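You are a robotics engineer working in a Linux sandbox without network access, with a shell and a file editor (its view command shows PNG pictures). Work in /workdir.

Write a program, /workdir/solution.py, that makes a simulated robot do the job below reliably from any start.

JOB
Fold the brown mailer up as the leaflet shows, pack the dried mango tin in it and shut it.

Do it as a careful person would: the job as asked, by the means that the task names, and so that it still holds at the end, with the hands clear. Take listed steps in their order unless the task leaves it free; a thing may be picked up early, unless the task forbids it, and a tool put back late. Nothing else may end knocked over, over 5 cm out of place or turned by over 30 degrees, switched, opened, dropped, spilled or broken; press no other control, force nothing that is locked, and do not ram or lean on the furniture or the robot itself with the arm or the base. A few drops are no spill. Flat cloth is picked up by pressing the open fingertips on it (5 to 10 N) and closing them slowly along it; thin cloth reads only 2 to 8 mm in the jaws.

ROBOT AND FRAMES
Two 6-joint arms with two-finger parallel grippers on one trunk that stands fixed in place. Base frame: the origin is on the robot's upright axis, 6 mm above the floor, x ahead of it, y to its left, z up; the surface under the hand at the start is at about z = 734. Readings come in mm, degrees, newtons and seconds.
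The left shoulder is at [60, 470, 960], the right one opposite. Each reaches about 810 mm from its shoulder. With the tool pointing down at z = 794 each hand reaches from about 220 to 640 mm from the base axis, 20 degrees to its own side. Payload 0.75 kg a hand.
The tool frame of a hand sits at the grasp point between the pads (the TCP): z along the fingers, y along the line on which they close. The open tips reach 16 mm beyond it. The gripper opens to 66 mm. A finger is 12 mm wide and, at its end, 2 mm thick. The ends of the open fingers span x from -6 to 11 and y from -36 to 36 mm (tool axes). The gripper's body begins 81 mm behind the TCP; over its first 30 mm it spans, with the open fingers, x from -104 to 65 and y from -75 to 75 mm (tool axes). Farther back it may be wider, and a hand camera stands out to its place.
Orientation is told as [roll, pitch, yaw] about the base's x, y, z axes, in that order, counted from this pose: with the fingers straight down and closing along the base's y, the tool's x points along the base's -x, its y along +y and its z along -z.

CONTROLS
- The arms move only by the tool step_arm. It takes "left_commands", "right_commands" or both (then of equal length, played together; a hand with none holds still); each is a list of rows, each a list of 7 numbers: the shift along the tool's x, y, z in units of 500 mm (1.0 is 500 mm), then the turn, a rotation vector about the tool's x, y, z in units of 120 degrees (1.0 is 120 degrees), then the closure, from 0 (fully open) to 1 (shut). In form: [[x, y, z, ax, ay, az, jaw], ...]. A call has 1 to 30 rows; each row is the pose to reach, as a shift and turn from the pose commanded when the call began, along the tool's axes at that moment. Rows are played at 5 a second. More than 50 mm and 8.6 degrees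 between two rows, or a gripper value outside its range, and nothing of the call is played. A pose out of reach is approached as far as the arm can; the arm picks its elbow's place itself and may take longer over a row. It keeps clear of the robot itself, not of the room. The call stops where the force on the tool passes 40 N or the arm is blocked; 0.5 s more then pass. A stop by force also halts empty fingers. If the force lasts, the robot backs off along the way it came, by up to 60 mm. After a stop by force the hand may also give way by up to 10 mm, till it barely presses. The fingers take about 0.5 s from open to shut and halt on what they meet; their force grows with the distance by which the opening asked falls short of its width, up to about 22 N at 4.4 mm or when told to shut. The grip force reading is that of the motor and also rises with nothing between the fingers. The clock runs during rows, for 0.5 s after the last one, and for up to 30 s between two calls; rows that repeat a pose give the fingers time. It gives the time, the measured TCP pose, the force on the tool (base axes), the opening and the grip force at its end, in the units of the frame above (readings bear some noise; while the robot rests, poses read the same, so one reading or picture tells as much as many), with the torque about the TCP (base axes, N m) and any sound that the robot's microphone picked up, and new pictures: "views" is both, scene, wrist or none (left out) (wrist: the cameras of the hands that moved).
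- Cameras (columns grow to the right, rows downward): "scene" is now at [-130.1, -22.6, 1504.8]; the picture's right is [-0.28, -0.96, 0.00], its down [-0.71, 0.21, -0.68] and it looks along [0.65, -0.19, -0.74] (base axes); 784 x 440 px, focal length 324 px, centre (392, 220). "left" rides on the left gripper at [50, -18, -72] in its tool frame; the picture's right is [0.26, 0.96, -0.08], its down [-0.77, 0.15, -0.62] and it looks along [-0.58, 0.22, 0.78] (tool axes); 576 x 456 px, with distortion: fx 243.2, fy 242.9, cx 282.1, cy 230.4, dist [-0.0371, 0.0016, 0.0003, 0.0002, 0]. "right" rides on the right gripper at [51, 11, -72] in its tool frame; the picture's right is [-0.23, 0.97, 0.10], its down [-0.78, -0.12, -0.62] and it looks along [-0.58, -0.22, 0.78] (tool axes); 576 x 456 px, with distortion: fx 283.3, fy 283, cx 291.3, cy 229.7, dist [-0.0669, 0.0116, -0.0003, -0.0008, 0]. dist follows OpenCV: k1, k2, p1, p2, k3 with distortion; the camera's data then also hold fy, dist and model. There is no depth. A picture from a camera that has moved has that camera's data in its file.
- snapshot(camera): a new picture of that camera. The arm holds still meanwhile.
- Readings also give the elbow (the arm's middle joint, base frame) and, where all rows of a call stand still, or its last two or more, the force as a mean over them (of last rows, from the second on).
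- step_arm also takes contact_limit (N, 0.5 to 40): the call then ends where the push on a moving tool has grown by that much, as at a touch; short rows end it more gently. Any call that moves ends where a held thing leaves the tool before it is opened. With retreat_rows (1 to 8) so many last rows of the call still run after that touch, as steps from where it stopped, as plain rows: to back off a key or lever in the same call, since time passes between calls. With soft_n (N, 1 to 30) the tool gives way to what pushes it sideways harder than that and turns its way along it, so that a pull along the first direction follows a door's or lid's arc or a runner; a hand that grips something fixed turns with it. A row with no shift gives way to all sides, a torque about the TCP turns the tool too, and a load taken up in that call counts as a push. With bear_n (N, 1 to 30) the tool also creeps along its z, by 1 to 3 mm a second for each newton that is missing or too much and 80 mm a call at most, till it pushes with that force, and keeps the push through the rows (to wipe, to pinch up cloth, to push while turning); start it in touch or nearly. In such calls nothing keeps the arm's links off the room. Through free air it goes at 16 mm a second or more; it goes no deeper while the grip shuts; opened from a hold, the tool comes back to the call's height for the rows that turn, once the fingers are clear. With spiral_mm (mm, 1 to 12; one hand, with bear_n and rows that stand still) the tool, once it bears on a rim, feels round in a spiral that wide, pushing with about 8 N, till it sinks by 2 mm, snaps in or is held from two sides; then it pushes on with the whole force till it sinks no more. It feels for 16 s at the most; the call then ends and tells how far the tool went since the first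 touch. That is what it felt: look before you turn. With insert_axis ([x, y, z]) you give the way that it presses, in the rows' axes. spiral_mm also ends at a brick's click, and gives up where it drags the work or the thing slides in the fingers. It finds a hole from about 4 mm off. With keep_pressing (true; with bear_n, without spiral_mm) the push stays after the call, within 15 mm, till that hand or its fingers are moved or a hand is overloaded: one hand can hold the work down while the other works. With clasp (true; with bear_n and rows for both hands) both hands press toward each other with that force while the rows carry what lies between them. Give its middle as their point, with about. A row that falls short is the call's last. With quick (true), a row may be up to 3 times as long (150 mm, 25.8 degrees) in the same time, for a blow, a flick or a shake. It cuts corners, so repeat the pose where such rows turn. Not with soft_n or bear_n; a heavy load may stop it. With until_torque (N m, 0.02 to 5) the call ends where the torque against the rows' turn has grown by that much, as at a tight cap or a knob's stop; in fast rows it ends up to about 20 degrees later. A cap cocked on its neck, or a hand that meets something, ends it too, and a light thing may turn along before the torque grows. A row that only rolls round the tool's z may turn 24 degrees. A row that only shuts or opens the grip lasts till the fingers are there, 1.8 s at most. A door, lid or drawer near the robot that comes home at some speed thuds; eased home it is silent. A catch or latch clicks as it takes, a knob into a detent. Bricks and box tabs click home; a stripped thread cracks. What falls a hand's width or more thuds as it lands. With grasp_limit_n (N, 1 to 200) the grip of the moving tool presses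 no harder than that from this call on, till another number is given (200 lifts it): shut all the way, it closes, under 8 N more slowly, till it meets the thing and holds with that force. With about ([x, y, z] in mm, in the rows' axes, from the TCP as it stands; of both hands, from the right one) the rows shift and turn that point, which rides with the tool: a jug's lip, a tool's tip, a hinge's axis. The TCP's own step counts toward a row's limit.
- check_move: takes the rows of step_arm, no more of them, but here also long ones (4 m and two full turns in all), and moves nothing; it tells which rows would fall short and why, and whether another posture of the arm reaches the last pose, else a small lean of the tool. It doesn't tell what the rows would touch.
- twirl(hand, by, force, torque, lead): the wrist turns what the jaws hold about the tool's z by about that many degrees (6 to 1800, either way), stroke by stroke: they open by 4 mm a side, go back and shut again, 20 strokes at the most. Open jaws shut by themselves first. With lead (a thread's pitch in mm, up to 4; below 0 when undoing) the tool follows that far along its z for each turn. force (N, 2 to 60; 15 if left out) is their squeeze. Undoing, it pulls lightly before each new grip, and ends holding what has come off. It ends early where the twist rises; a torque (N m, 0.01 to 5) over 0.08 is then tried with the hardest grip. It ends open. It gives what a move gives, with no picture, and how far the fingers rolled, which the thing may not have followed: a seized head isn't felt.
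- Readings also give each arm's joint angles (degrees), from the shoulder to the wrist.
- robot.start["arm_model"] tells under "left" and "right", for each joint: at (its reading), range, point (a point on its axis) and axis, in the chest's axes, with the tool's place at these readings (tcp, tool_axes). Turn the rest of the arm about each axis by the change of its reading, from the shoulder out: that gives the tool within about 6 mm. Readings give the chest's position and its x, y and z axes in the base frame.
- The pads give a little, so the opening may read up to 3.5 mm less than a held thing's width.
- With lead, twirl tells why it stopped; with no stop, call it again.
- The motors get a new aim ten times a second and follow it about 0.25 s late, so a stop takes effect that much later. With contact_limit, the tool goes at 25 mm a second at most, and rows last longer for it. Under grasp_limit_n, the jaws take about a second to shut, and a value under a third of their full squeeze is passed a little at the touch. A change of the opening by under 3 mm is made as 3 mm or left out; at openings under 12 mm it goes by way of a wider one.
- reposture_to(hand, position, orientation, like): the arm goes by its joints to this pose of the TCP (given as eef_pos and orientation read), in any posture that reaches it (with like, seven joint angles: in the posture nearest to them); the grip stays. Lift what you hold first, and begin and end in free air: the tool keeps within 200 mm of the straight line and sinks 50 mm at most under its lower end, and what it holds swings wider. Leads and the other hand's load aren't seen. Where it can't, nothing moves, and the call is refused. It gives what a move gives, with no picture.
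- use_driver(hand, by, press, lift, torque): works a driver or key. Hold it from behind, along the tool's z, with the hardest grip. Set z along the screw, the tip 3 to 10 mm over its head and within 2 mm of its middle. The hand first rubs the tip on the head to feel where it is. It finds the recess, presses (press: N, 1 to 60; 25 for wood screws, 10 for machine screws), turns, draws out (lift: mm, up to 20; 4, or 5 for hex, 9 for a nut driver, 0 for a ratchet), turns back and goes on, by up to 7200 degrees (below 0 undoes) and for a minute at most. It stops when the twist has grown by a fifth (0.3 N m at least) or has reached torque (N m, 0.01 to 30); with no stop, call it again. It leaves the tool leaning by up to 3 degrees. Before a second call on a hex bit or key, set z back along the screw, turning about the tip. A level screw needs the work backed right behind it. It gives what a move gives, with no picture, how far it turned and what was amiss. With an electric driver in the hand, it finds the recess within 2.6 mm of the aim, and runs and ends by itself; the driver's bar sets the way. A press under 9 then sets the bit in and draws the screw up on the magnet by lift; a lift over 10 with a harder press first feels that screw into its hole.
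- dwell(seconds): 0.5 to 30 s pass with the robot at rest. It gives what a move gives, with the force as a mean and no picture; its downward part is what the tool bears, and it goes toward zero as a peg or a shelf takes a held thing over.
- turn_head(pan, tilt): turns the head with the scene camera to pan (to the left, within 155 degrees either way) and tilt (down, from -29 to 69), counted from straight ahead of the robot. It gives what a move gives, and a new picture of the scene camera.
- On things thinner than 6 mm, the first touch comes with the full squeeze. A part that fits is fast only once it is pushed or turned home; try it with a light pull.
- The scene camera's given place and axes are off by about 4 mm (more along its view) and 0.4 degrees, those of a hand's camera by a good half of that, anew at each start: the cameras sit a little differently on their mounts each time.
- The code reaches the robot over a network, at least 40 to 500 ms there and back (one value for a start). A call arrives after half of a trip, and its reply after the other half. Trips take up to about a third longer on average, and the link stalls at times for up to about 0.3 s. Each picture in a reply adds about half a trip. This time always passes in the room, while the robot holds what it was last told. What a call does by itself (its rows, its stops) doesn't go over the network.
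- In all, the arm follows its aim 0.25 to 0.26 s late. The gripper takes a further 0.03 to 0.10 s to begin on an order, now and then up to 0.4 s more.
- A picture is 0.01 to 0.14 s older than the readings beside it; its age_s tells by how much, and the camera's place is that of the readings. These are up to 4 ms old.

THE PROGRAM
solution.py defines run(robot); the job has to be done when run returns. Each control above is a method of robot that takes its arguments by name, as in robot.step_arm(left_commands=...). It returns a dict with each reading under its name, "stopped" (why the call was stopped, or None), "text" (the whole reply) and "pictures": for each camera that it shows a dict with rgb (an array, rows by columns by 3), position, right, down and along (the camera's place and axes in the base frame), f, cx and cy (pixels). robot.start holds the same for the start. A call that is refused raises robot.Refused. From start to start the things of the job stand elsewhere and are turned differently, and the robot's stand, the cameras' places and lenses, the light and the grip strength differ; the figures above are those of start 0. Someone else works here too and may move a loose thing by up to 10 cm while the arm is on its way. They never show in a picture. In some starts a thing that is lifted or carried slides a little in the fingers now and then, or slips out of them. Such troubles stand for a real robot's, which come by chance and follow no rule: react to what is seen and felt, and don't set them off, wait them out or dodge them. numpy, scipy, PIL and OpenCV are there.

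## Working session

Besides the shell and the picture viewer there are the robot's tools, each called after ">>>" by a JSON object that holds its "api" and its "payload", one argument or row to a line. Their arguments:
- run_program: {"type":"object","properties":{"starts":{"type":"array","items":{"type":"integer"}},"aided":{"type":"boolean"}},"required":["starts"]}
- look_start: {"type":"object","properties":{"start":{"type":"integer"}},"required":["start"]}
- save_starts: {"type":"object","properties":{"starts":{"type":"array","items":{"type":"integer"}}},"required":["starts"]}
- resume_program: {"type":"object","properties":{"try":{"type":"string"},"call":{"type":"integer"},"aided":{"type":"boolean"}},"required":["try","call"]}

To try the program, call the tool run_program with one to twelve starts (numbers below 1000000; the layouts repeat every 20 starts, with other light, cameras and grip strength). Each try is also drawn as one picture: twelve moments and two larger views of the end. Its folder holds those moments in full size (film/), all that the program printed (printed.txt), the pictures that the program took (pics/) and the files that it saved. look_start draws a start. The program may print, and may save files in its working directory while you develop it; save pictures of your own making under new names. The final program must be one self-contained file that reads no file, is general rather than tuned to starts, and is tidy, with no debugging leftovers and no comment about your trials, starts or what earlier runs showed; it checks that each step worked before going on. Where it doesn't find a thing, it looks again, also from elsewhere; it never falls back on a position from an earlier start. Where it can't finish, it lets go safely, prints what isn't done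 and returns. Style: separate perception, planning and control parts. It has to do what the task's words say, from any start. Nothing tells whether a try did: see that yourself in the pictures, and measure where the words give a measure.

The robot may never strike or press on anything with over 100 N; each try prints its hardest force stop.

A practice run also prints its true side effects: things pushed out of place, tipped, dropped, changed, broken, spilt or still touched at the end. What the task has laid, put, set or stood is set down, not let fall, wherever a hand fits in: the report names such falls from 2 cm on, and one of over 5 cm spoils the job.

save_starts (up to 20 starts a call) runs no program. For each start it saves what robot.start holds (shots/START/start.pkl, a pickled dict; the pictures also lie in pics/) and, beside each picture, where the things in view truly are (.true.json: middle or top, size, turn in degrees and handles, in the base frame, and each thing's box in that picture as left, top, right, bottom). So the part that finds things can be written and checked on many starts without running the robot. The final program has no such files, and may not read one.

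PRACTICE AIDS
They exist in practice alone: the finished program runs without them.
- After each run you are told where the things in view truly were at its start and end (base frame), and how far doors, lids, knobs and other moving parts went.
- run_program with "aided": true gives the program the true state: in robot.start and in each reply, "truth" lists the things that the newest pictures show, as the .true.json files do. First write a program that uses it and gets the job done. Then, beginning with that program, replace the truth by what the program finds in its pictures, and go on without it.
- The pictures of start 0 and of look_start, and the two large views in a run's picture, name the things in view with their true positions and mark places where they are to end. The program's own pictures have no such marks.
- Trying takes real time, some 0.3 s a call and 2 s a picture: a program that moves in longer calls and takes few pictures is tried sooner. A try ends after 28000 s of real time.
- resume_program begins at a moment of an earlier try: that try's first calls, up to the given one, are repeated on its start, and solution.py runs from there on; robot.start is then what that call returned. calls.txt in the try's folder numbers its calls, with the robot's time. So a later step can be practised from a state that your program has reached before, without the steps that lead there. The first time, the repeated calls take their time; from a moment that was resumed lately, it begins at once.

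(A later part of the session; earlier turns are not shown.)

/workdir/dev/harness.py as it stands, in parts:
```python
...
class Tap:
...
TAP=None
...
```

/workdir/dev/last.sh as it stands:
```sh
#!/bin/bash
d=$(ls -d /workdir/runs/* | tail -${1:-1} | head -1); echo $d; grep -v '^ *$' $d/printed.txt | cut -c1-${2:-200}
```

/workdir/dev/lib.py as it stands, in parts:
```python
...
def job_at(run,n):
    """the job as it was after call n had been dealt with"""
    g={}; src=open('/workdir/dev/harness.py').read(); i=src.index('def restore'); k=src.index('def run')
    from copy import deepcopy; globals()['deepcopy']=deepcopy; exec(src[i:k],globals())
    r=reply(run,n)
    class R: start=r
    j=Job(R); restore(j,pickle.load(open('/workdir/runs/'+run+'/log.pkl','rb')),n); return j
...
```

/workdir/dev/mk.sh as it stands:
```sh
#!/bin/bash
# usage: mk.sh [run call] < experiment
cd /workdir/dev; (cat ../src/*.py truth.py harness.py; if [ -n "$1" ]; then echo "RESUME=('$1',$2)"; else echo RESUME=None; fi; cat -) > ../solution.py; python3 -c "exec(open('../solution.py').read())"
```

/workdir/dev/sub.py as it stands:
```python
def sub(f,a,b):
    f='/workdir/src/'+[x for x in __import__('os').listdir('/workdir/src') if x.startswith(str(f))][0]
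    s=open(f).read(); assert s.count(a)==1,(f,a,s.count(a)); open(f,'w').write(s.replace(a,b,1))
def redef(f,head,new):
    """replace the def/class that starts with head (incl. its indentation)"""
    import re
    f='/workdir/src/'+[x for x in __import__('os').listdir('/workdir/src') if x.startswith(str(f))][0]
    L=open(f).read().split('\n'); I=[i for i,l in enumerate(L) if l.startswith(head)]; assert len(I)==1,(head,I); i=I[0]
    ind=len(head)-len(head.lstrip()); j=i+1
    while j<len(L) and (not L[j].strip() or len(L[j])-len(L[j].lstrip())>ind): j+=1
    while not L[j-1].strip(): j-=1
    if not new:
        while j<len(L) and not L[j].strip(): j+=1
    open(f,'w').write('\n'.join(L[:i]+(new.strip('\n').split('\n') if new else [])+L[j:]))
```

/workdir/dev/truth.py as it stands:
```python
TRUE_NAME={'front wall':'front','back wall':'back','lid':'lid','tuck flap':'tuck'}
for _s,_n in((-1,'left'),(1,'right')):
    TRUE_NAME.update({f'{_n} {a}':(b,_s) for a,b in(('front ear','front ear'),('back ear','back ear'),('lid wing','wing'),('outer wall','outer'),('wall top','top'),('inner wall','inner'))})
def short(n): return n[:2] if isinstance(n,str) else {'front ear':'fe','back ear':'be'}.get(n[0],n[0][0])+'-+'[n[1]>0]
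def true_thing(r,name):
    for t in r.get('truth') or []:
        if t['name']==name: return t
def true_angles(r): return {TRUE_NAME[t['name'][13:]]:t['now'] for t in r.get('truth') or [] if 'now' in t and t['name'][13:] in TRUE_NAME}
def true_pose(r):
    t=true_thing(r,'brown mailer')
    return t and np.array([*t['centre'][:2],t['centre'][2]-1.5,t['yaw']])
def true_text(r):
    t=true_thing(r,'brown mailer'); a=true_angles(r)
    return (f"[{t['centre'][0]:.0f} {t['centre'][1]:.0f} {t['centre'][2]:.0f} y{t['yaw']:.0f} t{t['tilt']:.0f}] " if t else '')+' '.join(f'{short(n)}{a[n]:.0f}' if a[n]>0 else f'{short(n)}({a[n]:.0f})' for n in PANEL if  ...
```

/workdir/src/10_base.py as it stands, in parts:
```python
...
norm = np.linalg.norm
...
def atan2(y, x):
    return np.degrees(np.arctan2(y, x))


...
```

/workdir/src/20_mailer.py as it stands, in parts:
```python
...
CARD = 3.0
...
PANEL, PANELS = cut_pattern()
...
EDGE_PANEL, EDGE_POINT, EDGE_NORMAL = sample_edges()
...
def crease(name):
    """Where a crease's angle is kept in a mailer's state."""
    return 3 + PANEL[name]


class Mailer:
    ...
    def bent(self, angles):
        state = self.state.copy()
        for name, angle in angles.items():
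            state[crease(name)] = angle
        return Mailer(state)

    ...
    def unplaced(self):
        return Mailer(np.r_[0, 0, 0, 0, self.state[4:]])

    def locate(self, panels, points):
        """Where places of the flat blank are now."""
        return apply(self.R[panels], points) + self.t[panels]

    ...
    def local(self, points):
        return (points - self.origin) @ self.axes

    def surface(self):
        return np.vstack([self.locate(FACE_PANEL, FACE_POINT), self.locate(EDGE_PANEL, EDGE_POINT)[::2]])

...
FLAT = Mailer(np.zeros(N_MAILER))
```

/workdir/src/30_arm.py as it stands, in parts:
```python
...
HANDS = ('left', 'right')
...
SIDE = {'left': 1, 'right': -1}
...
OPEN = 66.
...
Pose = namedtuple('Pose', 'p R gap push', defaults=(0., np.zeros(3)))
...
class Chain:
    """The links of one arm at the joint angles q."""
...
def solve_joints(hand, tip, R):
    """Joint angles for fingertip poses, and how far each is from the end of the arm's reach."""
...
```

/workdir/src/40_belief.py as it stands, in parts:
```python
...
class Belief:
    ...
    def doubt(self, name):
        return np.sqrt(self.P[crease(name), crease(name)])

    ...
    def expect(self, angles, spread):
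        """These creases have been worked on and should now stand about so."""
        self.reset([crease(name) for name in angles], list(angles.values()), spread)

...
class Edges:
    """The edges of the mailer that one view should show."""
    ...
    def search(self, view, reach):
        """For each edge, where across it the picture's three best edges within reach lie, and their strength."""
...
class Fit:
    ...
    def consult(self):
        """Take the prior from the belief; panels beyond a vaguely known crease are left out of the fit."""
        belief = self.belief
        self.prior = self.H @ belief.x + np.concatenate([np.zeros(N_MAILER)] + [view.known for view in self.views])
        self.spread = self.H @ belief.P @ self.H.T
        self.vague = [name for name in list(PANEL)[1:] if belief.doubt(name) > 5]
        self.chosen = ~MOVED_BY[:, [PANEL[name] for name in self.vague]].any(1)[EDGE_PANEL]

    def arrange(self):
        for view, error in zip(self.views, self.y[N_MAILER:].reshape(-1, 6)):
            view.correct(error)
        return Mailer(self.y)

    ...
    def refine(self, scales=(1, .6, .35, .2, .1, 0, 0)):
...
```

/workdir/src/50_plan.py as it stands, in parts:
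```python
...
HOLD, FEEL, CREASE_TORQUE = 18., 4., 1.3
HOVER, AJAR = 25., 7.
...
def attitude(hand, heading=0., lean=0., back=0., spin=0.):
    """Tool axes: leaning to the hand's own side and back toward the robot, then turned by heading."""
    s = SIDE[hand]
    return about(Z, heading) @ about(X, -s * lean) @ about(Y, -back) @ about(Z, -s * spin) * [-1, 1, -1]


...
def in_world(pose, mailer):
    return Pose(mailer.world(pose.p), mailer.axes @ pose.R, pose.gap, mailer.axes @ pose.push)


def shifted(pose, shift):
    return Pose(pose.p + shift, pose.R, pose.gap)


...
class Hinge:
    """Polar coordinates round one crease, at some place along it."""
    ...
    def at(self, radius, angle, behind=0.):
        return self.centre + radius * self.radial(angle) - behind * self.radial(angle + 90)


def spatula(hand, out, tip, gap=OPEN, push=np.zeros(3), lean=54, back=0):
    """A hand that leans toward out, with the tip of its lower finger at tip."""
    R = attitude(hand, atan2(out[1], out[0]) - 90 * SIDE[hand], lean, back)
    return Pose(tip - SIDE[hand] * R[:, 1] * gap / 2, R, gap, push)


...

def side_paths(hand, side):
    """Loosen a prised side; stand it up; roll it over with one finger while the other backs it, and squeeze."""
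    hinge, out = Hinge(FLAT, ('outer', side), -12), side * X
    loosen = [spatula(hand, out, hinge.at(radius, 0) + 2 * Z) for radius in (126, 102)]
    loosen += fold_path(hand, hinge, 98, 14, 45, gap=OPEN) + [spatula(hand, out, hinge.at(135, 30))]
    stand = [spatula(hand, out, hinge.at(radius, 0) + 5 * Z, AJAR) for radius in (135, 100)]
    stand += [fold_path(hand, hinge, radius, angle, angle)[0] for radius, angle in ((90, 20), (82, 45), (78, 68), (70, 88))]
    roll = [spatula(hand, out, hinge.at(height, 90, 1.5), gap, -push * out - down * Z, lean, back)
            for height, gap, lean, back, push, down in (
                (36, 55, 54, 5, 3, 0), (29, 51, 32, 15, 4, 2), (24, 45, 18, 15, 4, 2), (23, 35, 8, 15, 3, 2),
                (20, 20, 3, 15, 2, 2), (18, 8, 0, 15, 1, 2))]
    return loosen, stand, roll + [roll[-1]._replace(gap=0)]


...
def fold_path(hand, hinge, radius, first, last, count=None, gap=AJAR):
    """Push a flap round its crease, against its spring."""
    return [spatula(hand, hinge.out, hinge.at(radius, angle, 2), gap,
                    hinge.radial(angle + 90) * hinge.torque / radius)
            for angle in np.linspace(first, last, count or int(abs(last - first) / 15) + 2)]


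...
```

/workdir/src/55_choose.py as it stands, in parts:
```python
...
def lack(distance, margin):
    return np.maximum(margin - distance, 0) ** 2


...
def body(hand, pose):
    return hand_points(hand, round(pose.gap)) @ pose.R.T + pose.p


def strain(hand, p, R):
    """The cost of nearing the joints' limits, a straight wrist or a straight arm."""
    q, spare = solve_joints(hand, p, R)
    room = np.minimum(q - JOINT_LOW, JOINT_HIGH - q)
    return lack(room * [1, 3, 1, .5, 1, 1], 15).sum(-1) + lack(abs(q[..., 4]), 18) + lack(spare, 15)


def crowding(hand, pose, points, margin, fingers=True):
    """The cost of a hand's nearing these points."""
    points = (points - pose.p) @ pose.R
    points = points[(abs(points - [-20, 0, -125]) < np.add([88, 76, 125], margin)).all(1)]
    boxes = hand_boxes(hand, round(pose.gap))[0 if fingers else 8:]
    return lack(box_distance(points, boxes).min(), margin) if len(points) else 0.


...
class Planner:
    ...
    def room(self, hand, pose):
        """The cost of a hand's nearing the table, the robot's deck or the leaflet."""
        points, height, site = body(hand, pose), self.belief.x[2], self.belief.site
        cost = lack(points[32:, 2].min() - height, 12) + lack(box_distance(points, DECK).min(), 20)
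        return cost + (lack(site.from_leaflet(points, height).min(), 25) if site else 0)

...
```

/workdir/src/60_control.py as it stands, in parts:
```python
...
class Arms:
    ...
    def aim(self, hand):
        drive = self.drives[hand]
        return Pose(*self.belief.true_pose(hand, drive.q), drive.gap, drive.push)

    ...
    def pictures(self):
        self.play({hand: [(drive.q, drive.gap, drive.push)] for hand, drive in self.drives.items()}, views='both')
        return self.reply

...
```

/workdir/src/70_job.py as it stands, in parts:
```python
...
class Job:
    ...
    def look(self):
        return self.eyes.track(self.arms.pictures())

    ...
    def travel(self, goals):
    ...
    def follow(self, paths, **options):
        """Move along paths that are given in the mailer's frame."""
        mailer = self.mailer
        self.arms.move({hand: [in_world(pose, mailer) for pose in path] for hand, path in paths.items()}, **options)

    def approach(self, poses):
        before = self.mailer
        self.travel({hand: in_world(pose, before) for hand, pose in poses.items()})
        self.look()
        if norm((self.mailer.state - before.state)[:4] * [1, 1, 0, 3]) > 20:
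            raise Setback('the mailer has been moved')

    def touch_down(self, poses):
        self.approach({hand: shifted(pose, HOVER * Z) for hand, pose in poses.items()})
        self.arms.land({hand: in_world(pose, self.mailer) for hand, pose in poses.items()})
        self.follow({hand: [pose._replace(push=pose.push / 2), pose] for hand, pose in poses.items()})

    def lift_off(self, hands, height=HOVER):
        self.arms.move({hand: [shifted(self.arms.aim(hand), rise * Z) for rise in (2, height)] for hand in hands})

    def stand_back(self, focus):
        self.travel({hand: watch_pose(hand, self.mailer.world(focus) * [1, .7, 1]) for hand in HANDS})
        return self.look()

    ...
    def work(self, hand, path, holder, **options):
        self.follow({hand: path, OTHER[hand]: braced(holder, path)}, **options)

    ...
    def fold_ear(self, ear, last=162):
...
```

```bash
cd /workdir && dev/last.sh 1 200
```

```text
/workdir/runs/052_start0
#147 371s look q0.76 [371 6 736 y-87] fr80 ba71 li(-12) tu48 fe-(-11) be-(-5) fe+88 be+86 o+13 | [377 9 735 y-86 t0] fr81 ba71 fe-(-11) be-(-6) fe+88 be+86 o+10 t+8
#150 382s l(-46,-6,4)e(-1,4,0)w0 F(4,2,20) r(204,-10,72)e(-3,2,3)w66 F(-1,5,-4) | [381 4 735 y-86 t0] fr81 ba70 fe-(-11) be-(-6) fe+88 be+86 o+14 t+8
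#151 389s l(-46,-6,4)e(-1,4,0)w0 F(1,1,20) r(151,-12,56)e(-3,0,3)w7 F(2,0,-5) | [381 4 735 y-86 t0] fr81 ba70 fe-(-11) be-(-6) fe+88 be+86 o+47 t+15 i+5
#152 392s l(-45,-6,5)e(0,4,1)w0 F(-2,1,18) r(93,-12,74)e(-2,0,3)w7 F(4,-3,4) | [381 4 735 y-86 t0] fr81 ba70 fe-(-11) be-(-6) fe+94 be+93 o+91 t+16 i+5
#153 394s l(-46,-7,4)e(-1,3,0)w0 F(-1,1,16) r(94,-9,40)e(1,3,2)w56 F(5,1,5) | [381 4 735 y-86 t0] fr79 ba70 fe-(-11) be-(-6) fe+144 be+114 o+97 t+30 i+12
#154 397s l(-46,-7,4)e(-1,3,0)w0 F(-1,0,14) r(91,-10,36)e(-2,2,6)w52 F(5,-2,3) | [381 4 735 y-86 t0] fr72 ba67 fe-(-11) be-(-6) fe+151 be+136 o+103 t+56 i+13
#155 399s l(-46,-6,4)e(-1,4,0)w0 F(0,1,12) r(88,-8,36)e(-5,4,12)w46 F(12,-6,16) | [381 4 735 y-86 t0] fr67 ba66 fe-(-11) be-(-6) fe+151 be+142 o+106 t+54 i+32
#156 401s l(-46,-6,4)e(-1,4,0)w0 F(1,2,14) r(85,-9,42)e(-10,3,19)w41 F(12,-8,22) | [381 4 735 y-86 t0] fr65 ba66 fe-(-11) be-(-6) fe+147 be+142 o+106 t+40 i+51
#157 403s l(-46,-6,4)e(-1,4,0)w0 F(1,2,14) r(84,-8,45)e(-18,3,25)w39 F(8,-7,24) | [381 4 735 y-86 t0] fr65 ba66 fe-(-11) be-(-6) fe+147 be+142 o+106 t+39 i+52
#158 404s l(-45,-7,4)e(0,3,0)w0 F(2,1,18) r(83,-9,47)e(-24,3,29)w39 F(2,-4,24) | [381 4 735 y-86 t0] fr65 ba66 fe-(-11) be-(-6) fe+146 be+143 o+106 t+39 i+53
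#159 410s l(-45,-7,4)e(0,3,0)w0 F(1,2,19) r(83,-9,46)e(-24,3,28)w38 F(3,-4,24) | [381 4 735 y-86 t0] fr65 ba66 fe-(-11) be-(-6) fe+146 be+144 o+106 t+36 i+57
#160 412s l(-45,-7,4)e(0,3,0)w0 F(1,1,23) r(84,-8,46)e(-23,3,28)w38 F(-2,-1,33) | [381 4 735 y-86 t0] fr66 ba66 fe-(-11) be-(-6) fe+146 be+144 o+106 t+36 i+58
#161 414s l(-46,-6,4)e(-1,4,0)w0 F(0,1,20) r(83,-8,47)e(-24,3,29)w38 F(-2,-1,13) | [381 4 735 y-86 t0] fr66 ba67 fe-(-11) be-(-6) fe+146 be+144 o+106 t+35 i+58
#162 417s l(-46,-8,63)e(-1,2,-1)w0 F(1,0,-4) r(100,-13,81)e(-2,-1,2)w29 F(-2,2,-3) | [380 0 735 y-87 t0] fr71 ba66 fe-(-11) be-(-6) fe+90 be+88 o+81 t+35 i+36
#163 420s l(-220,-49,148)e(2,3,3)w66 F(5,4,-1) r(215,-78,152)e(-3,1,6)w65 F(-5,4,-1) | [378 2 735 y-88 t0] fr72 fe-(-11) be-(-6) fe+88 be+86 o+62 t+30 i+32
#164 421s look q0.73 [373 -1 736 y-88] fr70 ba67 li(-12) tu48 fe-(-11) be-(-5) fe+88 be+86 o+89 t+93 i+93 | [378 2 735 y-88 t0] fr72 fe-(-11) be-(-6) fe+88 be+86 o+62 t+30 i+32
```

```bash
cd /workdir && python3 - <<'E'
exec(open('/workdir/dev/sub.py').read())
redef(40,'    def scan','''
    def scan(self, names, angles):
        """Set these creases to the one angle at which the pictures show their panels' edges best."""
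        mailer, scores = self.arrange(), np.zeros(len(angles))
        chosen = np.isin(EDGE_PANEL, [PANEL[name] for name in names])
        for view, (k, angle) in product(self.views, enumerate(angles)):
            edges = Edges(view, mailer.bent(dict.fromkeys(names, angle)), chosen)
            if len(edges.points):
                scores[k] += (edges.search(view, 1 + norm(edges.gain, axis=1))[1][:, 0] - .3).sum()
        self.y[[crease(name) for name in names]] = angles[scores.argmax()]
        self.belief.expect(dict.fromkeys(names, angles[scores.argmax()]), 2.5)
        return scores
''')
redef(40,'    def measure_creases','''
    def measure_creases(self):
        """The two creases along the top of a side wall bend alike and are measured together."""
        for name in self.vague:
            if name[0] != 'top':
                reach = 2.5 * self.belief.doubt(name)
                angles = self.y[crease(name)] + np.arange(-reach, reach + 1, 1. if name[0] == 'inner' else 2.)
                least, most = (-3, 96) if name[0] == 'inner' else (-70 if PANELS[PANEL[name]].parent else -3, 125)
                self.scan([('top', name[1]), name] if name[0] == 'inner' else [name],
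                          angles[(angles > least) & (angles < most)])
        self.consult()
        self.refine((.5, .2, 0, 0))
''')
E
dev/mk.sh 052_start0 164 <<'E'
def main(j):
    self=j; hand='right'; side=1
    self.belief.expect({(n,side):45 for n in ('outer','top','inner')},25); self.look()
    loosen,stand,roll=side_paths(hand,side)
    hinge=Hinge(FLAT,('outer',side),-12)
    holder=self.plan.holder('left',[(-45,-10)],[self.mailer],roll)
    self.travel({hand:in_world(spatula(hand,X,hinge.at(100,15),AJAR),self.mailer)})
    self.touch_down({'left':holder})
    Tap.verbose=2
    self.work(hand,fold_path(hand,hinge,40,30,78),holder,stride=7)
    for p in roll: self.work(hand,[p._replace(p=p.p+4*X*(p.gap>30))],holder,stride=4,twist=3)
    self.work(hand,[roll[-1]._replace(push=-10*Z)],holder,pause=4)
    self.work(hand,[roll[-1]._replace(gap=30)],holder,pause=2)
    self.lift_off(HANDS,60)
    self.belief.expect({(n,side):45 for n in ('outer','top','inner')},25)
    self.belief.expect({'front':80,'back':80},8)
    self.stand_back(0*X)
E
```

```text
(no output)
```

>>> {"api": "resume_program", "payload": {
  "try": "052_start0",
  "call": 164,
  "aided": true
}}

```text
start 0: the program ran to its end; ended at 472 s after 20 calls; force stops 0; side effects: none; picture: runs/053_start0/film.png
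truly, at the start (base frame, mm): brown mailer middle [366.0, 130.0, 735.0], turned 48.0 degrees; dried mango tin middle [428.0, -286.0, 751.0], turned -156.0 degrees; brown mailer inside top [363.0, 133.0, 737.0], turned 48.0 degrees; brown mailer right outer wall middle [444.0, 217.0, 735.0], turned to -0.0 degrees (shut 90.0, open 0.0); brown mailer right wall top middle [464.0, 240.0, 735.0], turned to 0.0 degrees (shut 90.0, open 0.0); brown mailer right back ear middle [380.0, 268.0, 735.0], turned to 0.0 degrees (shut 90.0, open 0.0); brown mailer right inner wall middle [484.0, 261.0, 735.0], turned to 0.0 degrees (shut 90.0, open 0.0); brown mailer right front ear middle [501.0, 159.0, 735.0], turned to -0.0 degrees (shut 90.0, open 0.0); brown mailer back wall middle [304.0, 185.0, 735.0], turned to -0.0 degrees (shut 90.0, open 0.0); brown mailer front wall middle [427.0, 75.0, 735.0], turned to 0.0 degrees (shut 90.0, open 0.0); brown mailer right lid wing middle [308.0, 314.0, 735.0], turned to 0.0 degrees (shut 90.0, open 0.0); brown mailer lid middle [243.0, 240.0, 735.0], turned to -0.0 degrees (shut 90.0, open 0.0); brown mailer left front ear middle [351.0, -8.0, 735.0], turned to -0.0 degrees (shut 90.0, open 0.0); brown mailer left outer wall middle [287.0, 42.0, 735.0], turned to -0.0 degrees (shut 90.0, open 0.0); brown mailer left back ear middle [230.0, 101.0, 735.0], turned to 0.0 degrees (shut 90.0, open 0.0); brown mailer left inner wall middle [247.0, -2.0, 735.0], turned to 0.0 degrees (shut 90.0, open 0.0)
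truly, at the end (base frame, mm): brown mailer middle [379.0, 5.0, 735.0], turned -87.0 degrees; dried mango tin middle [504.0, -368.0, 751.0], turned -156.0 degrees; brown mailer inside top [383.0, 5.0, 737.0], turned -87.0 degrees; brown mailer left front ear middle [305.0, 113.0, 758.0], turned to -7.8 degrees (shut 90.0, open 0.0); brown mailer right wall top middle [385.0, -111.0, 786.0], turned to 26.6 degrees (shut 90.0, open 0.0); brown mailer right inner wall middle [384.0, -88.0, 802.0], turned to 62.2 degrees (shut 90.0, open 0.0); brown mailer left inner wall middle [370.0, 181.0, 738.0], turned to 1.3 degrees (shut 90.0, open 0.0); brown mailer right front ear middle [343.0, -85.0, 767.0], turned to 88.1 degrees (shut 90.0, open 0.0); brown mailer left wall top middle [371.0, 152.0, 736.0], turned to 1.2 degrees (shut 90.0, open 0.0); brown mailer right outer wall middle [384.0, -98.0, 759.0], turned to 61.9 degrees (shut 90.0, open 0.0); brown mailer left outer wall middle [373.0, 122.0, 736.0], turned to 0.7 degrees (shut 90.0, open 0.0); brown mailer left lid wing middle [481.0, 109.0, 831.0], turned to 0.2 degrees (shut 90.0, open 0.0); brown mailer left back ear middle [441.0, 120.0, 758.0], turned to -5.6 degrees (shut 90.0, open 0.0); brown mailer right back ear middle [426.0, -82.0, 768.0], turned to 85.7 degrees (shut 90.0, open 0.0); brown mailer right lid wing middle [491.0, -88.0, 831.0], turned to 0.1 degrees (shut 90.0, open 0.0); brown mailer front wall middle [314.0, 1.0, 760.0], turned to 71.4 degrees (shut 90.0, open 0.0)
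truly, parts that move: brown mailer right outer wall turns from 90 (shut) to 0 (open) degrees: -0 at the start, -0 to 106.5 on the way, 61.9 at the end; brown mailer right wall top turns from 90 (shut) to 0 (open) degrees: 0 at the start, 0 to 55.9 on the way, 26.6 at the end; brown mailer right back ear turns from 90 (shut) to 0 (open) degrees: 0 at the start, 0 to 144.3 on the way, 85.7 at the end; brown mailer right inner wall turns from 90 (shut) to 0 (open) degrees: 0 at the start, 0 to 106.1 on the way, 62.2 at the end; brown mailer right front ear turns from 90 (shut) to 0 (open) degrees: -0 at the start, -0 to 150.8 on the way, 88.1 at the end; brown mailer back wall turns from 90 (shut) to 0 (open) degrees: -0 at the start, -0 to 70.6 on the way, 68.8 at the end; brown mailer front wall turns from 90 (shut) to 0 (open) degrees: 0 at the start, 0 to 81.2 on the way, 71.4 at the end; brown mailer right lid wing turns from 90 (shut) to 0 (open) degrees: 0 at the start, 0 to 0.1 on the way, 0.1 at the end
```

```bash
cd /workdir && dev/last.sh 1 200
```

```text
/workdir/runs/053_start0
#165 422s look q0.79 [373 -1 736 y-88] fr70 ba67 li(-12) tu48 fe-(-11) be-(-5) fe+88 be+86 o+62 t+31 i+30 | [378 2 735 y-88 t0] fr72 fe-(-11) be-(-6) fe+88 be+86 o+62 t+30 i+32
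#168 430s look q0.81 [373 -1 736 y-88] fr70 ba67 li(-13) tu48 fe-(-11) be-(-5) fe+88 be+86 o+62 t+32 i+30 | [378 2 735 y-88 t0] fr72 ba66 fe-(-11) be-(-6) fe+88 be+86 o+62 t+30 i+32
#171 439s l(-45,-7,5)e(0,3,1)w0 F(-2,0,15) r(97,-13,44)e(-4,-1,4)w7 F(4,0,-4) | [379 0 735 y-88 t0] fr72 ba66 fe-(-11) be-(-6) fe+106 be+103 o+95 t+28 i+32
#172 441s l(-46,-8,4)e(-1,2,0)w0 F(0,1,16) r(93,-12,40)e(-3,0,3)w55 F(-2,6,-5) | [379 0 735 y-88 t0] fr72 ba66 fe-(-11) be-(-6) fe+100 be+100 o+93 t+29 i+32
#173 444s l(-46,-7,4)e(-1,3,0)w0 F(-2,0,12) r(92,-13,33)e(-4,-1,3)w53 F(4,0,2) | [379 0 735 y-88 t0] fr72 ba67 fe-(-11) be-(-6) fe+112 be+109 o+96 t+43 i+42
#174 447s l(-46,-8,4)e(-1,2,0)w0 F(-4,1,12) r(89,-11,34)e(-7,1,9)w46 F(9,-5,12) | [379 0 735 y-87 t0] fr71 ba67 fe-(-11) be-(-6) fe+118 be+113 o+98 t+28 i+76
#175 449s l(-46,-7,4)e(-1,2,0)w0 F(-1,1,15) r(88,-10,40)e(-11,1,16)w41 F(12,-9,21) | [379 0 735 y-87 t0] fr70 ba68 fe-(-11) be-(-6) fe+115 be+112 o+98 t+21 i+86
#176 450s l(-47,-7,4)e(-2,3,0)w0 F(2,1,17) r(87,-11,42)e(-15,1,21)w39 F(12,-10,25) | [379 0 735 y-87 t0] fr70 ba68 fe-(-11) be-(-6) fe+112 be+110 o+98 t+18 i+91
#177 452s l(-46,-8,4)e(-1,2,0)w0 F(2,2,19) r(87,-11,43)e(-20,1,24)w38 F(10,-10,27) | [379 0 735 y-87 t0] fr69 ba68 fe-(-11) be-(-6) fe+109 be+109 o+97 t+18 i+94
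#178 458s l(-46,-8,4)e(-1,2,0)w0 F(2,1,20) r(91,-10,41)e(-14,2,22)w34 F(8,-7,28) | [380 1 735 y-87 t0] fr68 ba68 fe-(-11) be-(-6) fe+95 be+95 o+92 t+17 i+106
#179 460s l(-46,-7,4)e(-1,3,0)w0 F(2,1,22) r(91,-10,40)e(-14,2,21)w33 F(2,-5,36) | [380 1 735 y-87 t0] fr69 ba68 fe-(-11) be-(-6) fe+95 be+95 o+92 t+18 i+106
#180 462s l(-46,-8,4)e(-1,2,0)w0 F(1,3,18) r(91,-10,40)e(-14,2,21)w34 F(5,-6,18) | [380 1 735 y-87 t0] fr69 ba69 fe-(-11) be-(-6) fe+96 be+96 o+92 t+20 i+104
   ! 181 stopped in row 7 (right hand): the held thing left the tool; the commanded pose is now the measured one
#181 465s l(-44,-7,62)e(1,3,-2)w0 F(-2,-1,0) r(102,-13,80)e(-1,-1,0)w30 F(3,-1,-1) | [379 5 735 y-87 t0] fr71 ba69 li(-13) fe-(-8) be-(-6) fe+88 be+86 o+64 t+25 i+64
#182 467s l(-45,-9,66)e(0,1,1)w0 F(7,4,-3) r(102,-12,81)e(-1,0,1)w30 F(-7,5,-3) | [379 5 735 y-87 t0] fr71 ba69 li(-13) fe-(-8) be-(-6) fe+88 be+86 o+64 t+26 i+63
#183 470s l(-221,-54,147)e(3,2,1)w65 F(6,4,-2) r(219,-74,146)e(1,-1,1)w66 F(-1,0,3) | [379 5 735 y-87 t0] fr71 fe-(-8) be-(-6) fe+88 be+86 o+62 t+27 i+62
#184 472s look q0.69 [373 -1 736 y-88] fr70 ba69 li(-13) tu48 fe-(-11) be-(-5) fe+88 be+86 o+63 t+39 i+40 | [379 5 735 y-87 t0] fr71 fe-(-8) be-(-6) fe+88 be+86 o+62 t+27 i+62
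```

```bash
cd /workdir && python3 - <<'E'
exec(open('/workdir/dev/sub.py').read())
sub(50,"def side_paths(hand",'''def squaring_path(hand, mailer, side):
    """Press the two folded ears of one side down, a finger on each, which draws both walls upright."""
    path = []
    for share in (0, .3, .6, 1):
        own = mailer.unplaced().bent({wall: mailer[wall] + (92 - mailer[wall]) * share for wall in ('front', 'back')})
        near, far = (own.locate(PANEL[ear, side], [128 * side, 99 * way, CARD / 2])
                     for ear, way in (('front ear', -1), ('back ear', 1)))
        path.append(Pose((near + far) / 2, attitude(hand, atan2(*(far - near)[1::-1]), 8, spin=90),
                         min(norm(far - near) - 2, OPEN), -6 * share * Z))
    return [shifted(path[0], 25 * Z)] + path + [path[-1]._replace(push=-HOLD * Z)]


def side_paths(hand''')
E
dev/mk.sh 051_start0 144 <<'E'
def main(j):
    self=j; hand='right'; side=1
    self.lift_off(HANDS,40)
    self.belief.expect({(n,side):8 for n in ('outer','top','inner')},8); self.look()
    for e in (('front ear',-1),('back ear',-1)): j.fold_ear(e)
    loosen,stand,roll=side_paths(hand,side)
    self.approach({hand:shifted(loosen[0],10*Z),'left':squaring_path('left',self.mailer,-side)[0]})
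    Tap.verbose=2
    path=squaring_path('left',self.mailer,-side); holder=path[-1]
    for p in path: self.follow({'left':[p]},stride=4)
    self.work(hand,loosen,holder,stride=7)
    self.work(hand,stand,holder,stride=7)
    for p in roll: self.work(hand,[p],holder,stride=4,twist=3)
    self.work(hand,[roll[-1]._replace(push=-10*Z)],holder,pause=4)
    self.work(hand,[roll[-1]._replace(gap=30)],holder,pause=2)
    self.lift_off(HANDS,60)
    self.belief.expect({(n,side):45 for n in ('outer','top','inner')},25)
    self.belief.expect({'front':80,'back':80},8)
    self.stand_back(0*X)
E
```

```text
(no output)
```

>>> {"api": "resume_program", "payload": {
  "try": "051_start0",
  "call": 144,
  "aided": true
}}

```text
start 0: the program ran to its end; ended at 433 s after 24 calls; force stops 0; side effects: mailer right inner is still touched; picture: runs/054_start0/film.png
truly, at the start (base frame, mm): brown mailer middle [366.0, 130.0, 735.0], turned 48.0 degrees; dried mango tin middle [428.0, -286.0, 751.0], turned -156.0 degrees; brown mailer inside top [363.0, 133.0, 737.0], turned 48.0 degrees; brown mailer right outer wall middle [444.0, 217.0, 735.0], turned to -0.0 degrees (shut 90.0, open 0.0); brown mailer right wall top middle [464.0, 240.0, 735.0], turned to 0.0 degrees (shut 90.0, open 0.0); brown mailer right back ear middle [380.0, 268.0, 735.0], turned to 0.0 degrees (shut 90.0, open 0.0); brown mailer right inner wall middle [484.0, 261.0, 735.0], turned to 0.0 degrees (shut 90.0, open 0.0); brown mailer right front ear middle [501.0, 159.0, 735.0], turned to -0.0 degrees (shut 90.0, open 0.0); brown mailer back wall middle [304.0, 185.0, 735.0], turned to -0.0 degrees (shut 90.0, open 0.0); brown mailer front wall middle [427.0,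 75.0, 735.0], turned to 0.0 degrees (shut 90.0, open 0.0); brown mailer right lid wing middle [308.0, 314.0, 735.0], turned to 0.0 degrees (shut 90.0, open 0.0); brown mailer lid middle [243.0, 240.0, 735.0], turned to -0.0 degrees (shut 90.0, open 0.0); brown mailer left front ear middle [351.0, -8.0, 735.0], turned to -0.0 degrees (shut 90.0, open 0.0); brown mailer left outer wall middle [287.0, 42.0, 735.0], turned to -0.0 degrees (shut 90.0, open 0.0); brown mailer left back ear middle [230.0, 101.0, 735.0], turned to 0.0 degrees (shut 90.0, open 0.0); brown mailer left inner wall middle [247.0, -2.0, 735.0], turned to 0.0 degrees (shut 90.0, open 0.0)
truly, at the end (base frame, mm): brown mailer middle [358.0, -42.0, 735.0], turned -77.0 degrees; dried mango tin middle [504.0, -368.0, 751.0], turned -156.0 degrees; brown mailer inside top [362.0, -42.0, 737.0], turned -77.0 degrees; brown mailer right inner wall middle [398.0, -213.0, 750.0], turned to -0.1 degrees (shut 90.0, open 0.0); brown mailer right wall top middle [391.0, -186.0, 743.0], turned to 6.9 degrees (shut 90.0, open 0.0); brown mailer right outer wall middle [384.0, -157.0, 738.0], turned to 7.0 degrees (shut 90.0, open 0.0); brown mailer left lid wing middle [438.0, 77.0, 832.0], turned to 0.2 degrees (shut 90.0, open 0.0); brown mailer right front ear middle [342.0, -149.0, 763.0], turned to 59.1 degrees (shut 90.0, open 0.0); brown mailer left back ear middle [379.0, 53.0, 767.0], turned to 88.2 degrees (shut 90.0, open 0.0); brown mailer right back ear middle [419.0, -120.0, 767.0], turned to 85.4 degrees (shut 90.0, open 0.0); brown mailer left wall top middle [325.0, 101.0, 735.0], turned to 0.9 degrees (shut 90.0, open 0.0); brown mailer left outer wall middle [332.0, 72.0, 735.0], turned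 to -0.0 degrees (shut 90.0, open 0.0); brown mailer left inner wall middle [318.0, 130.0, 736.0], turned to 0.2 degrees (shut 90.0, open 0.0); brown mailer left front ear middle [303.0, 36.0, 764.0], turned to 86.9 degrees (shut 90.0, open 0.0); brown mailer right lid wing middle [483.0, -115.0, 832.0], turned to 0.1 degrees (shut 90.0, open 0.0); brown mailer lid middle [460.0, -19.0, 831.0], turned to -13.0 degrees (shut 90.0, open 0.0)
truly, parts that move: brown mailer right outer wall turns from 90 (shut) to 0 (open) degrees: -0 at the start, -0 to 9.8 on the way, 7 at the end; brown mailer right wall top turns from 90 (shut) to 0 (open) degrees: 0 at the start, 0 to 7.5 on the way, 6.9 at the end; brown mailer right back ear turns from 90 (shut) to 0 (open) degrees: 0 at the start, 0 to 85.6 on the way, 85.4 at the end; brown mailer right inner wall turns from 90 (shut) to 0 (open) degrees: 0 at the start, -0.1 to 0.2 on the way, -0.1 at the end; brown mailer right front ear turns from 90 (shut) to 0 (open) degrees: -0 at the start, -0 to 88 on the way, 59.1 at the end; brown mailer back wall turns from 90 (shut) to 0 (open) degrees: -0 at the start, -0 to 77.3 on the way, 70.7 at the end; brown mailer front wall turns from 90 (shut) to 0 (open) degrees: 0 at the start, 0 to 83.2 on the way, 81.9 at the end; brown mailer right lid wing turns from 90 (shut) to 0 (open) degrees: 0 at the start, 0 to 0.1 on the way, 0.1 at the end
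```

```bash
cd /workdir && dev/last.sh 1 200
```

```text
/workdir/runs/054_start0
#146 370s look q0.81 [371 6 736 y-86] fr81 ba71 li(-12) tu48 fe-(-11) be-(-5) fe+88 be+86 o+10 t+3 i+3 | [377 9 735 y-86 t0] fr81 ba71 li(-13) tu50 fe-(-11) be-(-6) fe+88 be+86 o+10 t+8
#149 380s look q0.80 [372 6 736 y-87] fr81 ba71 li(-12) tu48 fe-(-11) be-(-5) fe+88 be+86 o+10 t+3 i+3 | [377 9 735 y-86 t0] fr81 ba71 li(-13) fe-(-11) fe+88 be+86 o+10 t+8
#156 400s look q0.86 [372 6 736 y-87] fr82 ba71 li(-12) tu48 fe-86 be-(-5) fe+88 be+86 o+10 t+3 i+3 | [377 9 735 y-86 t0] fr82 ba71 li(-13) fe-87 be-(-6) fe+88 be+86 o+10
#159 406s look q0.79 [372 6 736 y-87] fr82 ba71 li(-12) tu48 fe-86 be-(-5) fe+88 be+86 o+10 t+3 i+3 | [377 9 735 y-86 t0] fr82 ba71 li(-13) fe-87 be-(-6) fe+88 be+86 o+10 t+8
#166 426s look q0.84 [372 7 736 y-87] fr82 ba71 li(-12) tu48 fe-86 be-89 fe+88 be+86 o+10 t+3 i+3 | [378 10 735 y-86 t0] fr82 ba71 li(-13) fe-87 be-88 fe+88 be+86 o+10 t+8
#168 432s look q0.77 [352 -46 736 y-77] fr82 ba71 li(-12) tu48 fe-85 be-89 fe+88 be+86 o+10 t+4 i+3 | [358 -42 735 y-77 t0] li(-13) fe-87 be-88 fe+59 be+85 o+7 t+7
  File "solution.py", line 1741, in main
    self.approach({hand:shifted(loosen[0],10*Z),'left':squaring_path('left',self.mailer,-side)[0]})
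  File "solution.py", line 1440, in approach
    raise Setback('the mailer has been moved')
<run_path>.Setback: the mailer has been moved
```

```bash
cd /workdir && python3 - <<'E'
exec(open('/workdir/dev/sub.py').read())
redef(55,'    def route','''
    def route(self, hand, start, goal, obstacles):
        """Poses between which the arm can swing by its joints from start to goal."""
        lifts = [Z * up + Y * SIDE[hand] * out for up, out in ((0, 0), (45, 0), (20, 70), (100, 20), (160, 100))]
        stops = [shifted(pose, lift) for pose in (start, goal) for lift in lifts]

        @lru_cache(maxsize=None)
        def leg(first, second):
            a, b, total = stops[first], stops[second], 0
            (qa, _), (qb, _) = solve_joints(hand, a.p, a.R), solve_joints(hand, b.p, b.R)
            for share in np.linspace(0, 1, int(norm(b.p - a.p) / 15 + norm(qb - qa) / 15) + 2)[1:-1]:
                chain = Chain(hand, qa + (qb - qa) * share)
                pose = Pose(chain.tip, chain.R, a.gap + (b.gap - a.gap) * share)
                total += (self.room(hand, pose) + crowding(hand, pose, obstacles, 20) + 1
                          + lack(body(hand, pose)[:, 2].min() - self.belief.x[2], 12))
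            return total + strain(hand, b.p, b.R) / 10 * (first != second)

        last = len(lifts)
        way = min(([0, i, last + k, last] for i, k in product(range(last), repeat=2)),
                  key=lambda way: sum(map(leg, way, way[1:])) + 3 * len(set(way)))
        return [stops[k] for k in dict.fromkeys(way)][1:]
''')
E
cat > /tmp/a.py <<'E'
exec(open('/workdir/dev/lib.py').read())
j=job_at('054_start0',166); m=j.mailer
goal=in_world(shifted(side_paths('right',1)[0][0],10*Z),m)
t=time.time(); r=j.plan.route('right',j.arms.aim('right'),goal,m.surface()); print(time.time()-t,m.local(j.arms.aim('right').p),[m.local(p.p) for p in r])
E
python3 /tmp/a.py
cat > dev/e_side.py <<'E'
def main(j):
    self=j; hand='right'; side=1
    loosen,stand,roll=side_paths(hand,side)
    self.approach({hand:shifted(loosen[0],10*Z),'left':squaring_path('left',self.mailer,-side)[0]})
    Tap.verbose=2
    path=squaring_path('left',self.mailer,-side); holder=path[-1]
    for p in path: self.follow({'left':[p]},stride=4)
    self.work(hand,loosen,holder,stride=7)
    self.work(hand,stand,holder,stride=7)
    for p in roll: self.work(hand,[p],holder,stride=4,twist=3)
    self.work(hand,[roll[-1]._replace(push=-10*Z)],holder,pause=4)
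    self.work(hand,[roll[-1]._replace(gap=30)],holder,pause=2)
    self.lift_off(HANDS,60)
    self.belief.expect({(n,side):45 for n in ('outer','top','inner')},25)
    self.belief.expect({'front':80,'back':80},8)
    self.stand_back(0*X)
E
dev/mk.sh 054_start0 166 < dev/e_side.py
```

```text
0.19947481155395508 [ 26.17 -11.02  64.36] [array([ 96.06, -15.04,  84.36]), array([217.27, -13.15, 140.2 ]), array([197.3, -12. ,  40.2])]
```

>>> {"api": "resume_program", "payload": {
  "try": "054_start0",
  "call": 166,
  "aided": true
}}

```text
start 0: the program ran to its end; ended at 489 s after 25 calls; force stops 0; side effects: none; picture: runs/055_start0/film.png
truly, at the start (base frame, mm): brown mailer middle [366.0, 130.0, 735.0], turned 48.0 degrees; dried mango tin middle [428.0, -286.0, 751.0], turned -156.0 degrees; brown mailer inside top [363.0, 133.0, 737.0], turned 48.0 degrees; brown mailer right outer wall middle [444.0, 217.0, 735.0], turned to -0.0 degrees (shut 90.0, open 0.0); brown mailer right wall top middle [464.0, 240.0, 735.0], turned to 0.0 degrees (shut 90.0, open 0.0); brown mailer right back ear middle [380.0, 268.0, 735.0], turned to 0.0 degrees (shut 90.0, open 0.0); brown mailer right inner wall middle [484.0, 261.0, 735.0], turned to 0.0 degrees (shut 90.0, open 0.0); brown mailer right front ear middle [501.0, 159.0, 735.0], turned to -0.0 degrees (shut 90.0, open 0.0); brown mailer back wall middle [304.0, 185.0, 735.0], turned to -0.0 degrees (shut 90.0, open 0.0); brown mailer front wall middle [427.0, 75.0, 735.0], turned to 0.0 degrees (shut 90.0, open 0.0); brown mailer right lid wing middle [308.0, 314.0, 735.0], turned to 0.0 degrees (shut 90.0, open 0.0); brown mailer lid middle [243.0, 240.0, 735.0], turned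 to -0.0 degrees (shut 90.0, open 0.0); brown mailer left front ear middle [351.0, -8.0, 735.0], turned to -0.0 degrees (shut 90.0, open 0.0); brown mailer left outer wall middle [287.0, 42.0, 735.0], turned to -0.0 degrees (shut 90.0, open 0.0); brown mailer left back ear middle [230.0, 101.0, 735.0], turned to 0.0 degrees (shut 90.0, open 0.0); brown mailer left inner wall middle [247.0, -2.0, 735.0], turned to 0.0 degrees (shut 90.0, open 0.0)
truly, at the end (base frame, mm): brown mailer middle [269.0, -18.0, 787.0], turned -75.0 degrees; dried mango tin middle [504.0, -368.0, 751.0], turned -156.0 degrees; brown mailer inside top [271.0, -18.0, 784.0], turned -75.0 degrees; brown mailer right front ear middle [302.0, -101.0, 828.0], turned to 88.1 degrees (shut 90.0, open 0.0); brown mailer right wall top middle [340.0, -126.0, 805.0], turned to 57.7 degrees (shut 90.0, open 0.0); brown mailer right outer wall middle [315.0, -117.0, 795.0], turned to 52.0 degrees (shut 90.0, open 0.0); brown mailer right inner wall middle [351.0, -100.0, 812.0], turned to 33.0 degrees (shut 90.0, open 0.0); brown mailer left inner wall middle [224.0, 153.0, 788.0], turned to 0.3 degrees (shut 90.0, open 0.0); brown mailer left wall top middle [231.0, 124.0, 788.0], turned to 0.8 degrees (shut 90.0, open 0.0); brown mailer left front ear middle [256.0, 71.0, 828.0], turned to 84.6 degrees (shut 90.0, open 0.0); brown mailer left outer wall middle [238.0, 95.0, 788.0], turned to 1.0 degrees (shut 90.0, open 0.0); brown mailer front wall middle [270.0, -18.0, 850.0], turned to 87.2 degrees (shut 90.0, open 0.0); brown mailer left back ear middle [287.0, 79.0, 764.0], turned to 87.3 degrees (shut 90.0, open 0.0); brown mailer left lid wing middle [369.0, 111.0, 740.0], turned to 0.1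 degrees (shut 90.0, open 0.0); brown mailer right lid wing middle [421.0, -79.0, 739.0], turned to -0.0 degrees (shut 90.0, open 0.0); brown mailer back wall middle [316.0, -5.0, 739.0], turned to 75.3 degrees (shut 90.0, open 0.0)
truly, parts that move: brown mailer right outer wall turns from 90 (shut) to 0 (open) degrees: -0 at the start, -0 to 90.5 on the way, 52 at the end; brown mailer right wall top turns from 90 (shut) to 0 (open) degrees: 0 at the start, 0 to 99.4 on the way, 57.7 at the end; brown mailer right back ear turns from 90 (shut) to 0 (open) degrees: 0 at the start, 0 to 90.5 on the way, 85.7 at the end; brown mailer right inner wall turns from 90 (shut) to 0 (open) degrees: 0 at the start, 0 to 59.8 on the way, 33 at the end; brown mailer right front ear turns from 90 (shut) to 0 (open) degrees: -0 at the start, -0 to 90.5 on the way, 88.1 at the end; brown mailer back wall turns from 90 (shut) to 0 (open) degrees: -0 at the start, -0 to 89.6 on the way, 75.3 at the end; brown mailer front wall turns from 90 (shut) to 0 (open) degrees: 0 at the start, 0 to 91.5 on the way, 87.2 at the end; brown mailer right lid wing turns from 90 (shut) to 0 (open) degrees: 0 at the start, 0 to 0.1 on the way, -0 at the end
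```

```bash
cd /workdir && dev/last.sh 1 200
```

```text
/workdir/runs/055_start0
#168 433s look q0.82 [373 7 736 y-87] fr82 ba71 li(-12) tu48 fe-86 be-89 fe+88 be+86 o+10 t+4 i+4 | [378 10 735 y-86 t0] fr82 ba71 fe-87 be-88 fe+88 be+86 o+10 t+8
#169 434s l(-86,32,78)e(2,1,0)w53 F(0,0,0) | [378 10 735 y-86 t0] fr82 ba71 fe-87 be-88 fe+88 be+86 o+10 t+8
#170 437s l(-86,31,56)e(2,1,3)w52 F(0,0,6) | [378 10 735 y-86 t0] fr82 ba71 fe-87 be-90 fe+88 be+86 o+10 t+8
#171 438s l(-87,23,50)e(1,-2,0)w44 F(1,1,5) | [379 11 735 y-87 t0] fr82 ba80 fe-87 be-90 fe+88 be+86 o+10 t+8
#172 440s l(-87,18,48)e(1,-1,1)w35 F(-3,-3,10) | [379 11 735 y-87 t0] fr83 ba82 li(-13) fe-88 be-90 fe+88 o+10 t+8
#173 441s l(-88,13,43)e(1,0,0)w25 F(1,0,11) | [379 11 735 y-87 t0] fr89 ba87 li(-13) fe-87 be-90 fe+88 o+10 t+8
#174 443s l(-89,12,42)e(-1,1,-1)w23 F(0,-1,21) | [379 11 735 y-87 t0] fr90 ba89 li(-14) fe-85 be-88 fe+88 o+10 t+8
#175 449s l(-91,12,42)e(-3,1,-1)w23 F(-1,-1,22) r(204,-12,72)e(-3,0,3)w66 F(-2,5,-5) | [379 10 736 y-87 t0] fr91 ba90 li(-15) fe-82 be-85 o+11 t+8
#176 456s l(-91,12,42)e(-2,1,-1)w22 F(-2,0,21) r(154,-10,58)e(-1,2,4)w7 F(2,0,-5) | [379 10 736 y-87 t1] fr91 fe-82 be-85 fe+88 be+86 o+40 t+17 i+7
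#177 459s l(-91,12,42)e(-2,1,-1)w22 F(-6,-3,19) r(94,-13,73)e(-2,-1,2)w7 F(4,-4,2) | [379 10 736 y-87 t1] fr91 fe-83 be-85 fe+89 be+89 o+87 t+15 i+5
#178 461s l(-89,12,42)e(-1,1,-1)w22 F(-3,0,18) r(93,-11,38)e(0,0,1)w55 F(5,0,3) | [379 10 735 y-87 t0] fr91 fe-85 be-87 fe+90 be+90 o+90 t+39 i+12
#179 464s l(-89,12,42)e(-1,1,-1)w23 F(-8,-3,16) r(93,-10,34)e(1,2,4)w51 F(8,-3,3) | [379 10 735 y-87 t0] fr91 fe-85 be-87 fe+90 be+90 o+90 t+73 i+12
#180 466s l(-89,12,42)e(0,1,-1)w23 F(-5,-2,16) r(92,-10,28)e(0,2,3)w45 F(7,-2,3) | [379 10 735 y-87 t0] fr91 fe-85 be-88 fe+90 be+90 o+90 t+99 i+12
   ! 181 stopped in row 4 (right hand): the held thing left the tool; the commanded pose is now the measured one
#181 468s l(-88,14,43)e(0,1,0)w24 F(1,2,5) r(91,-10,27)e(-1,2,3)w34 F(1,-1,1) | [379 10 735 y-87 t0] fr91 ba89 fe-87 be-90 fe+90 be+90 o+90 t+99 i+34
#182 470s l(-88,13,42)e(0,1,0)w24 F(-2,2,21) r(90,-10,27)e(-1,2,3)w34 F(9,-4,8) | [379 10 735 y-87 t0] fr91 ba90 fe-86 be-89 fe+90 be+90 o+90 t+99 i+34
   ! 183 stopped in row 3 (right hand): the held thing left the tool; the commanded pose is now the measured one
#183 472s l(-89,13,42)e(-1,1,-1)w24 F(1,1,6) r(90,-10,25)e(-2,2,4)w20 F(3,-2,2) | [379 12 735 y-87 t0] fr91 fe-88 be-91 fe+90 be+90 o+90 t+99 i+59
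#184 474s l(-88,13,42)e(0,1,-1)w24 F(4,4,22) r(89,-10,26)e(-3,3,5)w20 F(3,0,11) | [379 12 735 y-87 t0] fr91 fe-88 be-91 fe+90 be+90 o+90 t+99 i+59
#185 476s l(-89,13,41)e(0,1,-1)w24 F(3,3,23) r(89,-10,26)e(-9,2,7)w20 F(1,-1,8) | [379 12 735 y-87 t0] fr92 fe-88 be-91 fe+90 be+90 o+90 t+99 i+59
#186 477s l(-89,13,41)e(0,1,-1)w24 F(3,4,24) r(89,-10,26)e(-9,2,7)w20 F(2,-1,7) | [379 12 735 y-87 t0] fr92 fe-88 be-91 fe+90 be+90 o+90 t+99 i+59
#187 479s l(-91,13,41)e(-2,1,-1)w24 F(2,3,22) r(89,-10,26)e(-9,2,7)w20 F(-3,2,14) | [379 12 735 y-87 t0] fr92 fe-85 be-88 fe+90 be+90 o+90 t+99 i+60
#188 481s l(-91,13,42)e(-2,1,-1)w24 F(3,4,22) r(95,-12,25)e(-8,0,6)w29 F(1,-1,-1) | [379 12 735 y-87 t0] fr92 fe-85 be-88 fe+90 be+90 o+90 t+98 i+55
#189 484s l(-88,16,104)e(0,3,1)w27 F(0,-1,-5) r(103,-12,78)e(0,0,-1)w30 F(-1,0,-4) | [361 -3 773 y-86 t32] fr91 ba85 fe-85 be-87 fe+89 be+89 o+88 t+93 i+49
#190 487s l(-223,-50,148)e(-1,2,3)w66 F(7,4,-1) r(219,-78,149)e(0,0,4)w66 F(-4,4,-1) | [269 -18 787 y-75 t67] fr87 fe-85 be-87 fe+88 be+86 o+52 t+58 i+33
#191 488s LOOK FAILED the mailer is not where it should be | [269 -18 787 y-75 t67] fr87 ba75 fe-85 be-87 fe+88 o+52 t+58 i+33
  File "solution.py", line 1749, in main
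    self.stand_back(0*X)
  File "solution.py", line 1451, in stand_back
    return self.look()
  File "solution.py", line 1414, in look
    return self.eyes.track(self.arms.pictures())
  File "solution.py", line 1712, in _tr
    try: f=_track(self,*a,**k)
  File "solution.py", line 876, in track
    raise Setback('the mailer is not where it should be')
<run_path>.Setback: the mailer is not where it should be
```

```bash
cd /workdir && dev/mk.sh 055_start0 182 <<'E'
def main(j):
    self=j; hand='right'; side=1
    holder=(lambda P:P._replace(p=j.mailer.local(P.p),R=j.mailer.axes.T@P.R,push=-HOLD*Z))(j.arms.aim('left'))
    hinge=Hinge(FLAT,('outer',side),-12)
    Tap.verbose=2
    for height,gap,lean,up in ((23,24,4,0),(25,14,2,2),(26,0,0,3),(28,0,0,5),(30,0,0,7),(24,0,0,-6),(22,0,0,-12)):
        self.work(hand,[spatula(hand,X,hinge.at(height,90,1.5-5*(gap==0)),gap,up*Z,lean,15)],holder,stride=3,twist=3,pause=2)
        print(TAP.last['right_grasp_force'])
    self.arms.pictures()
    self.work(hand,[spatula(hand,X,hinge.at(25,90,8),OPEN,0*Z,0,15)],holder,pause=2)
E
```

```text
(no output)
```

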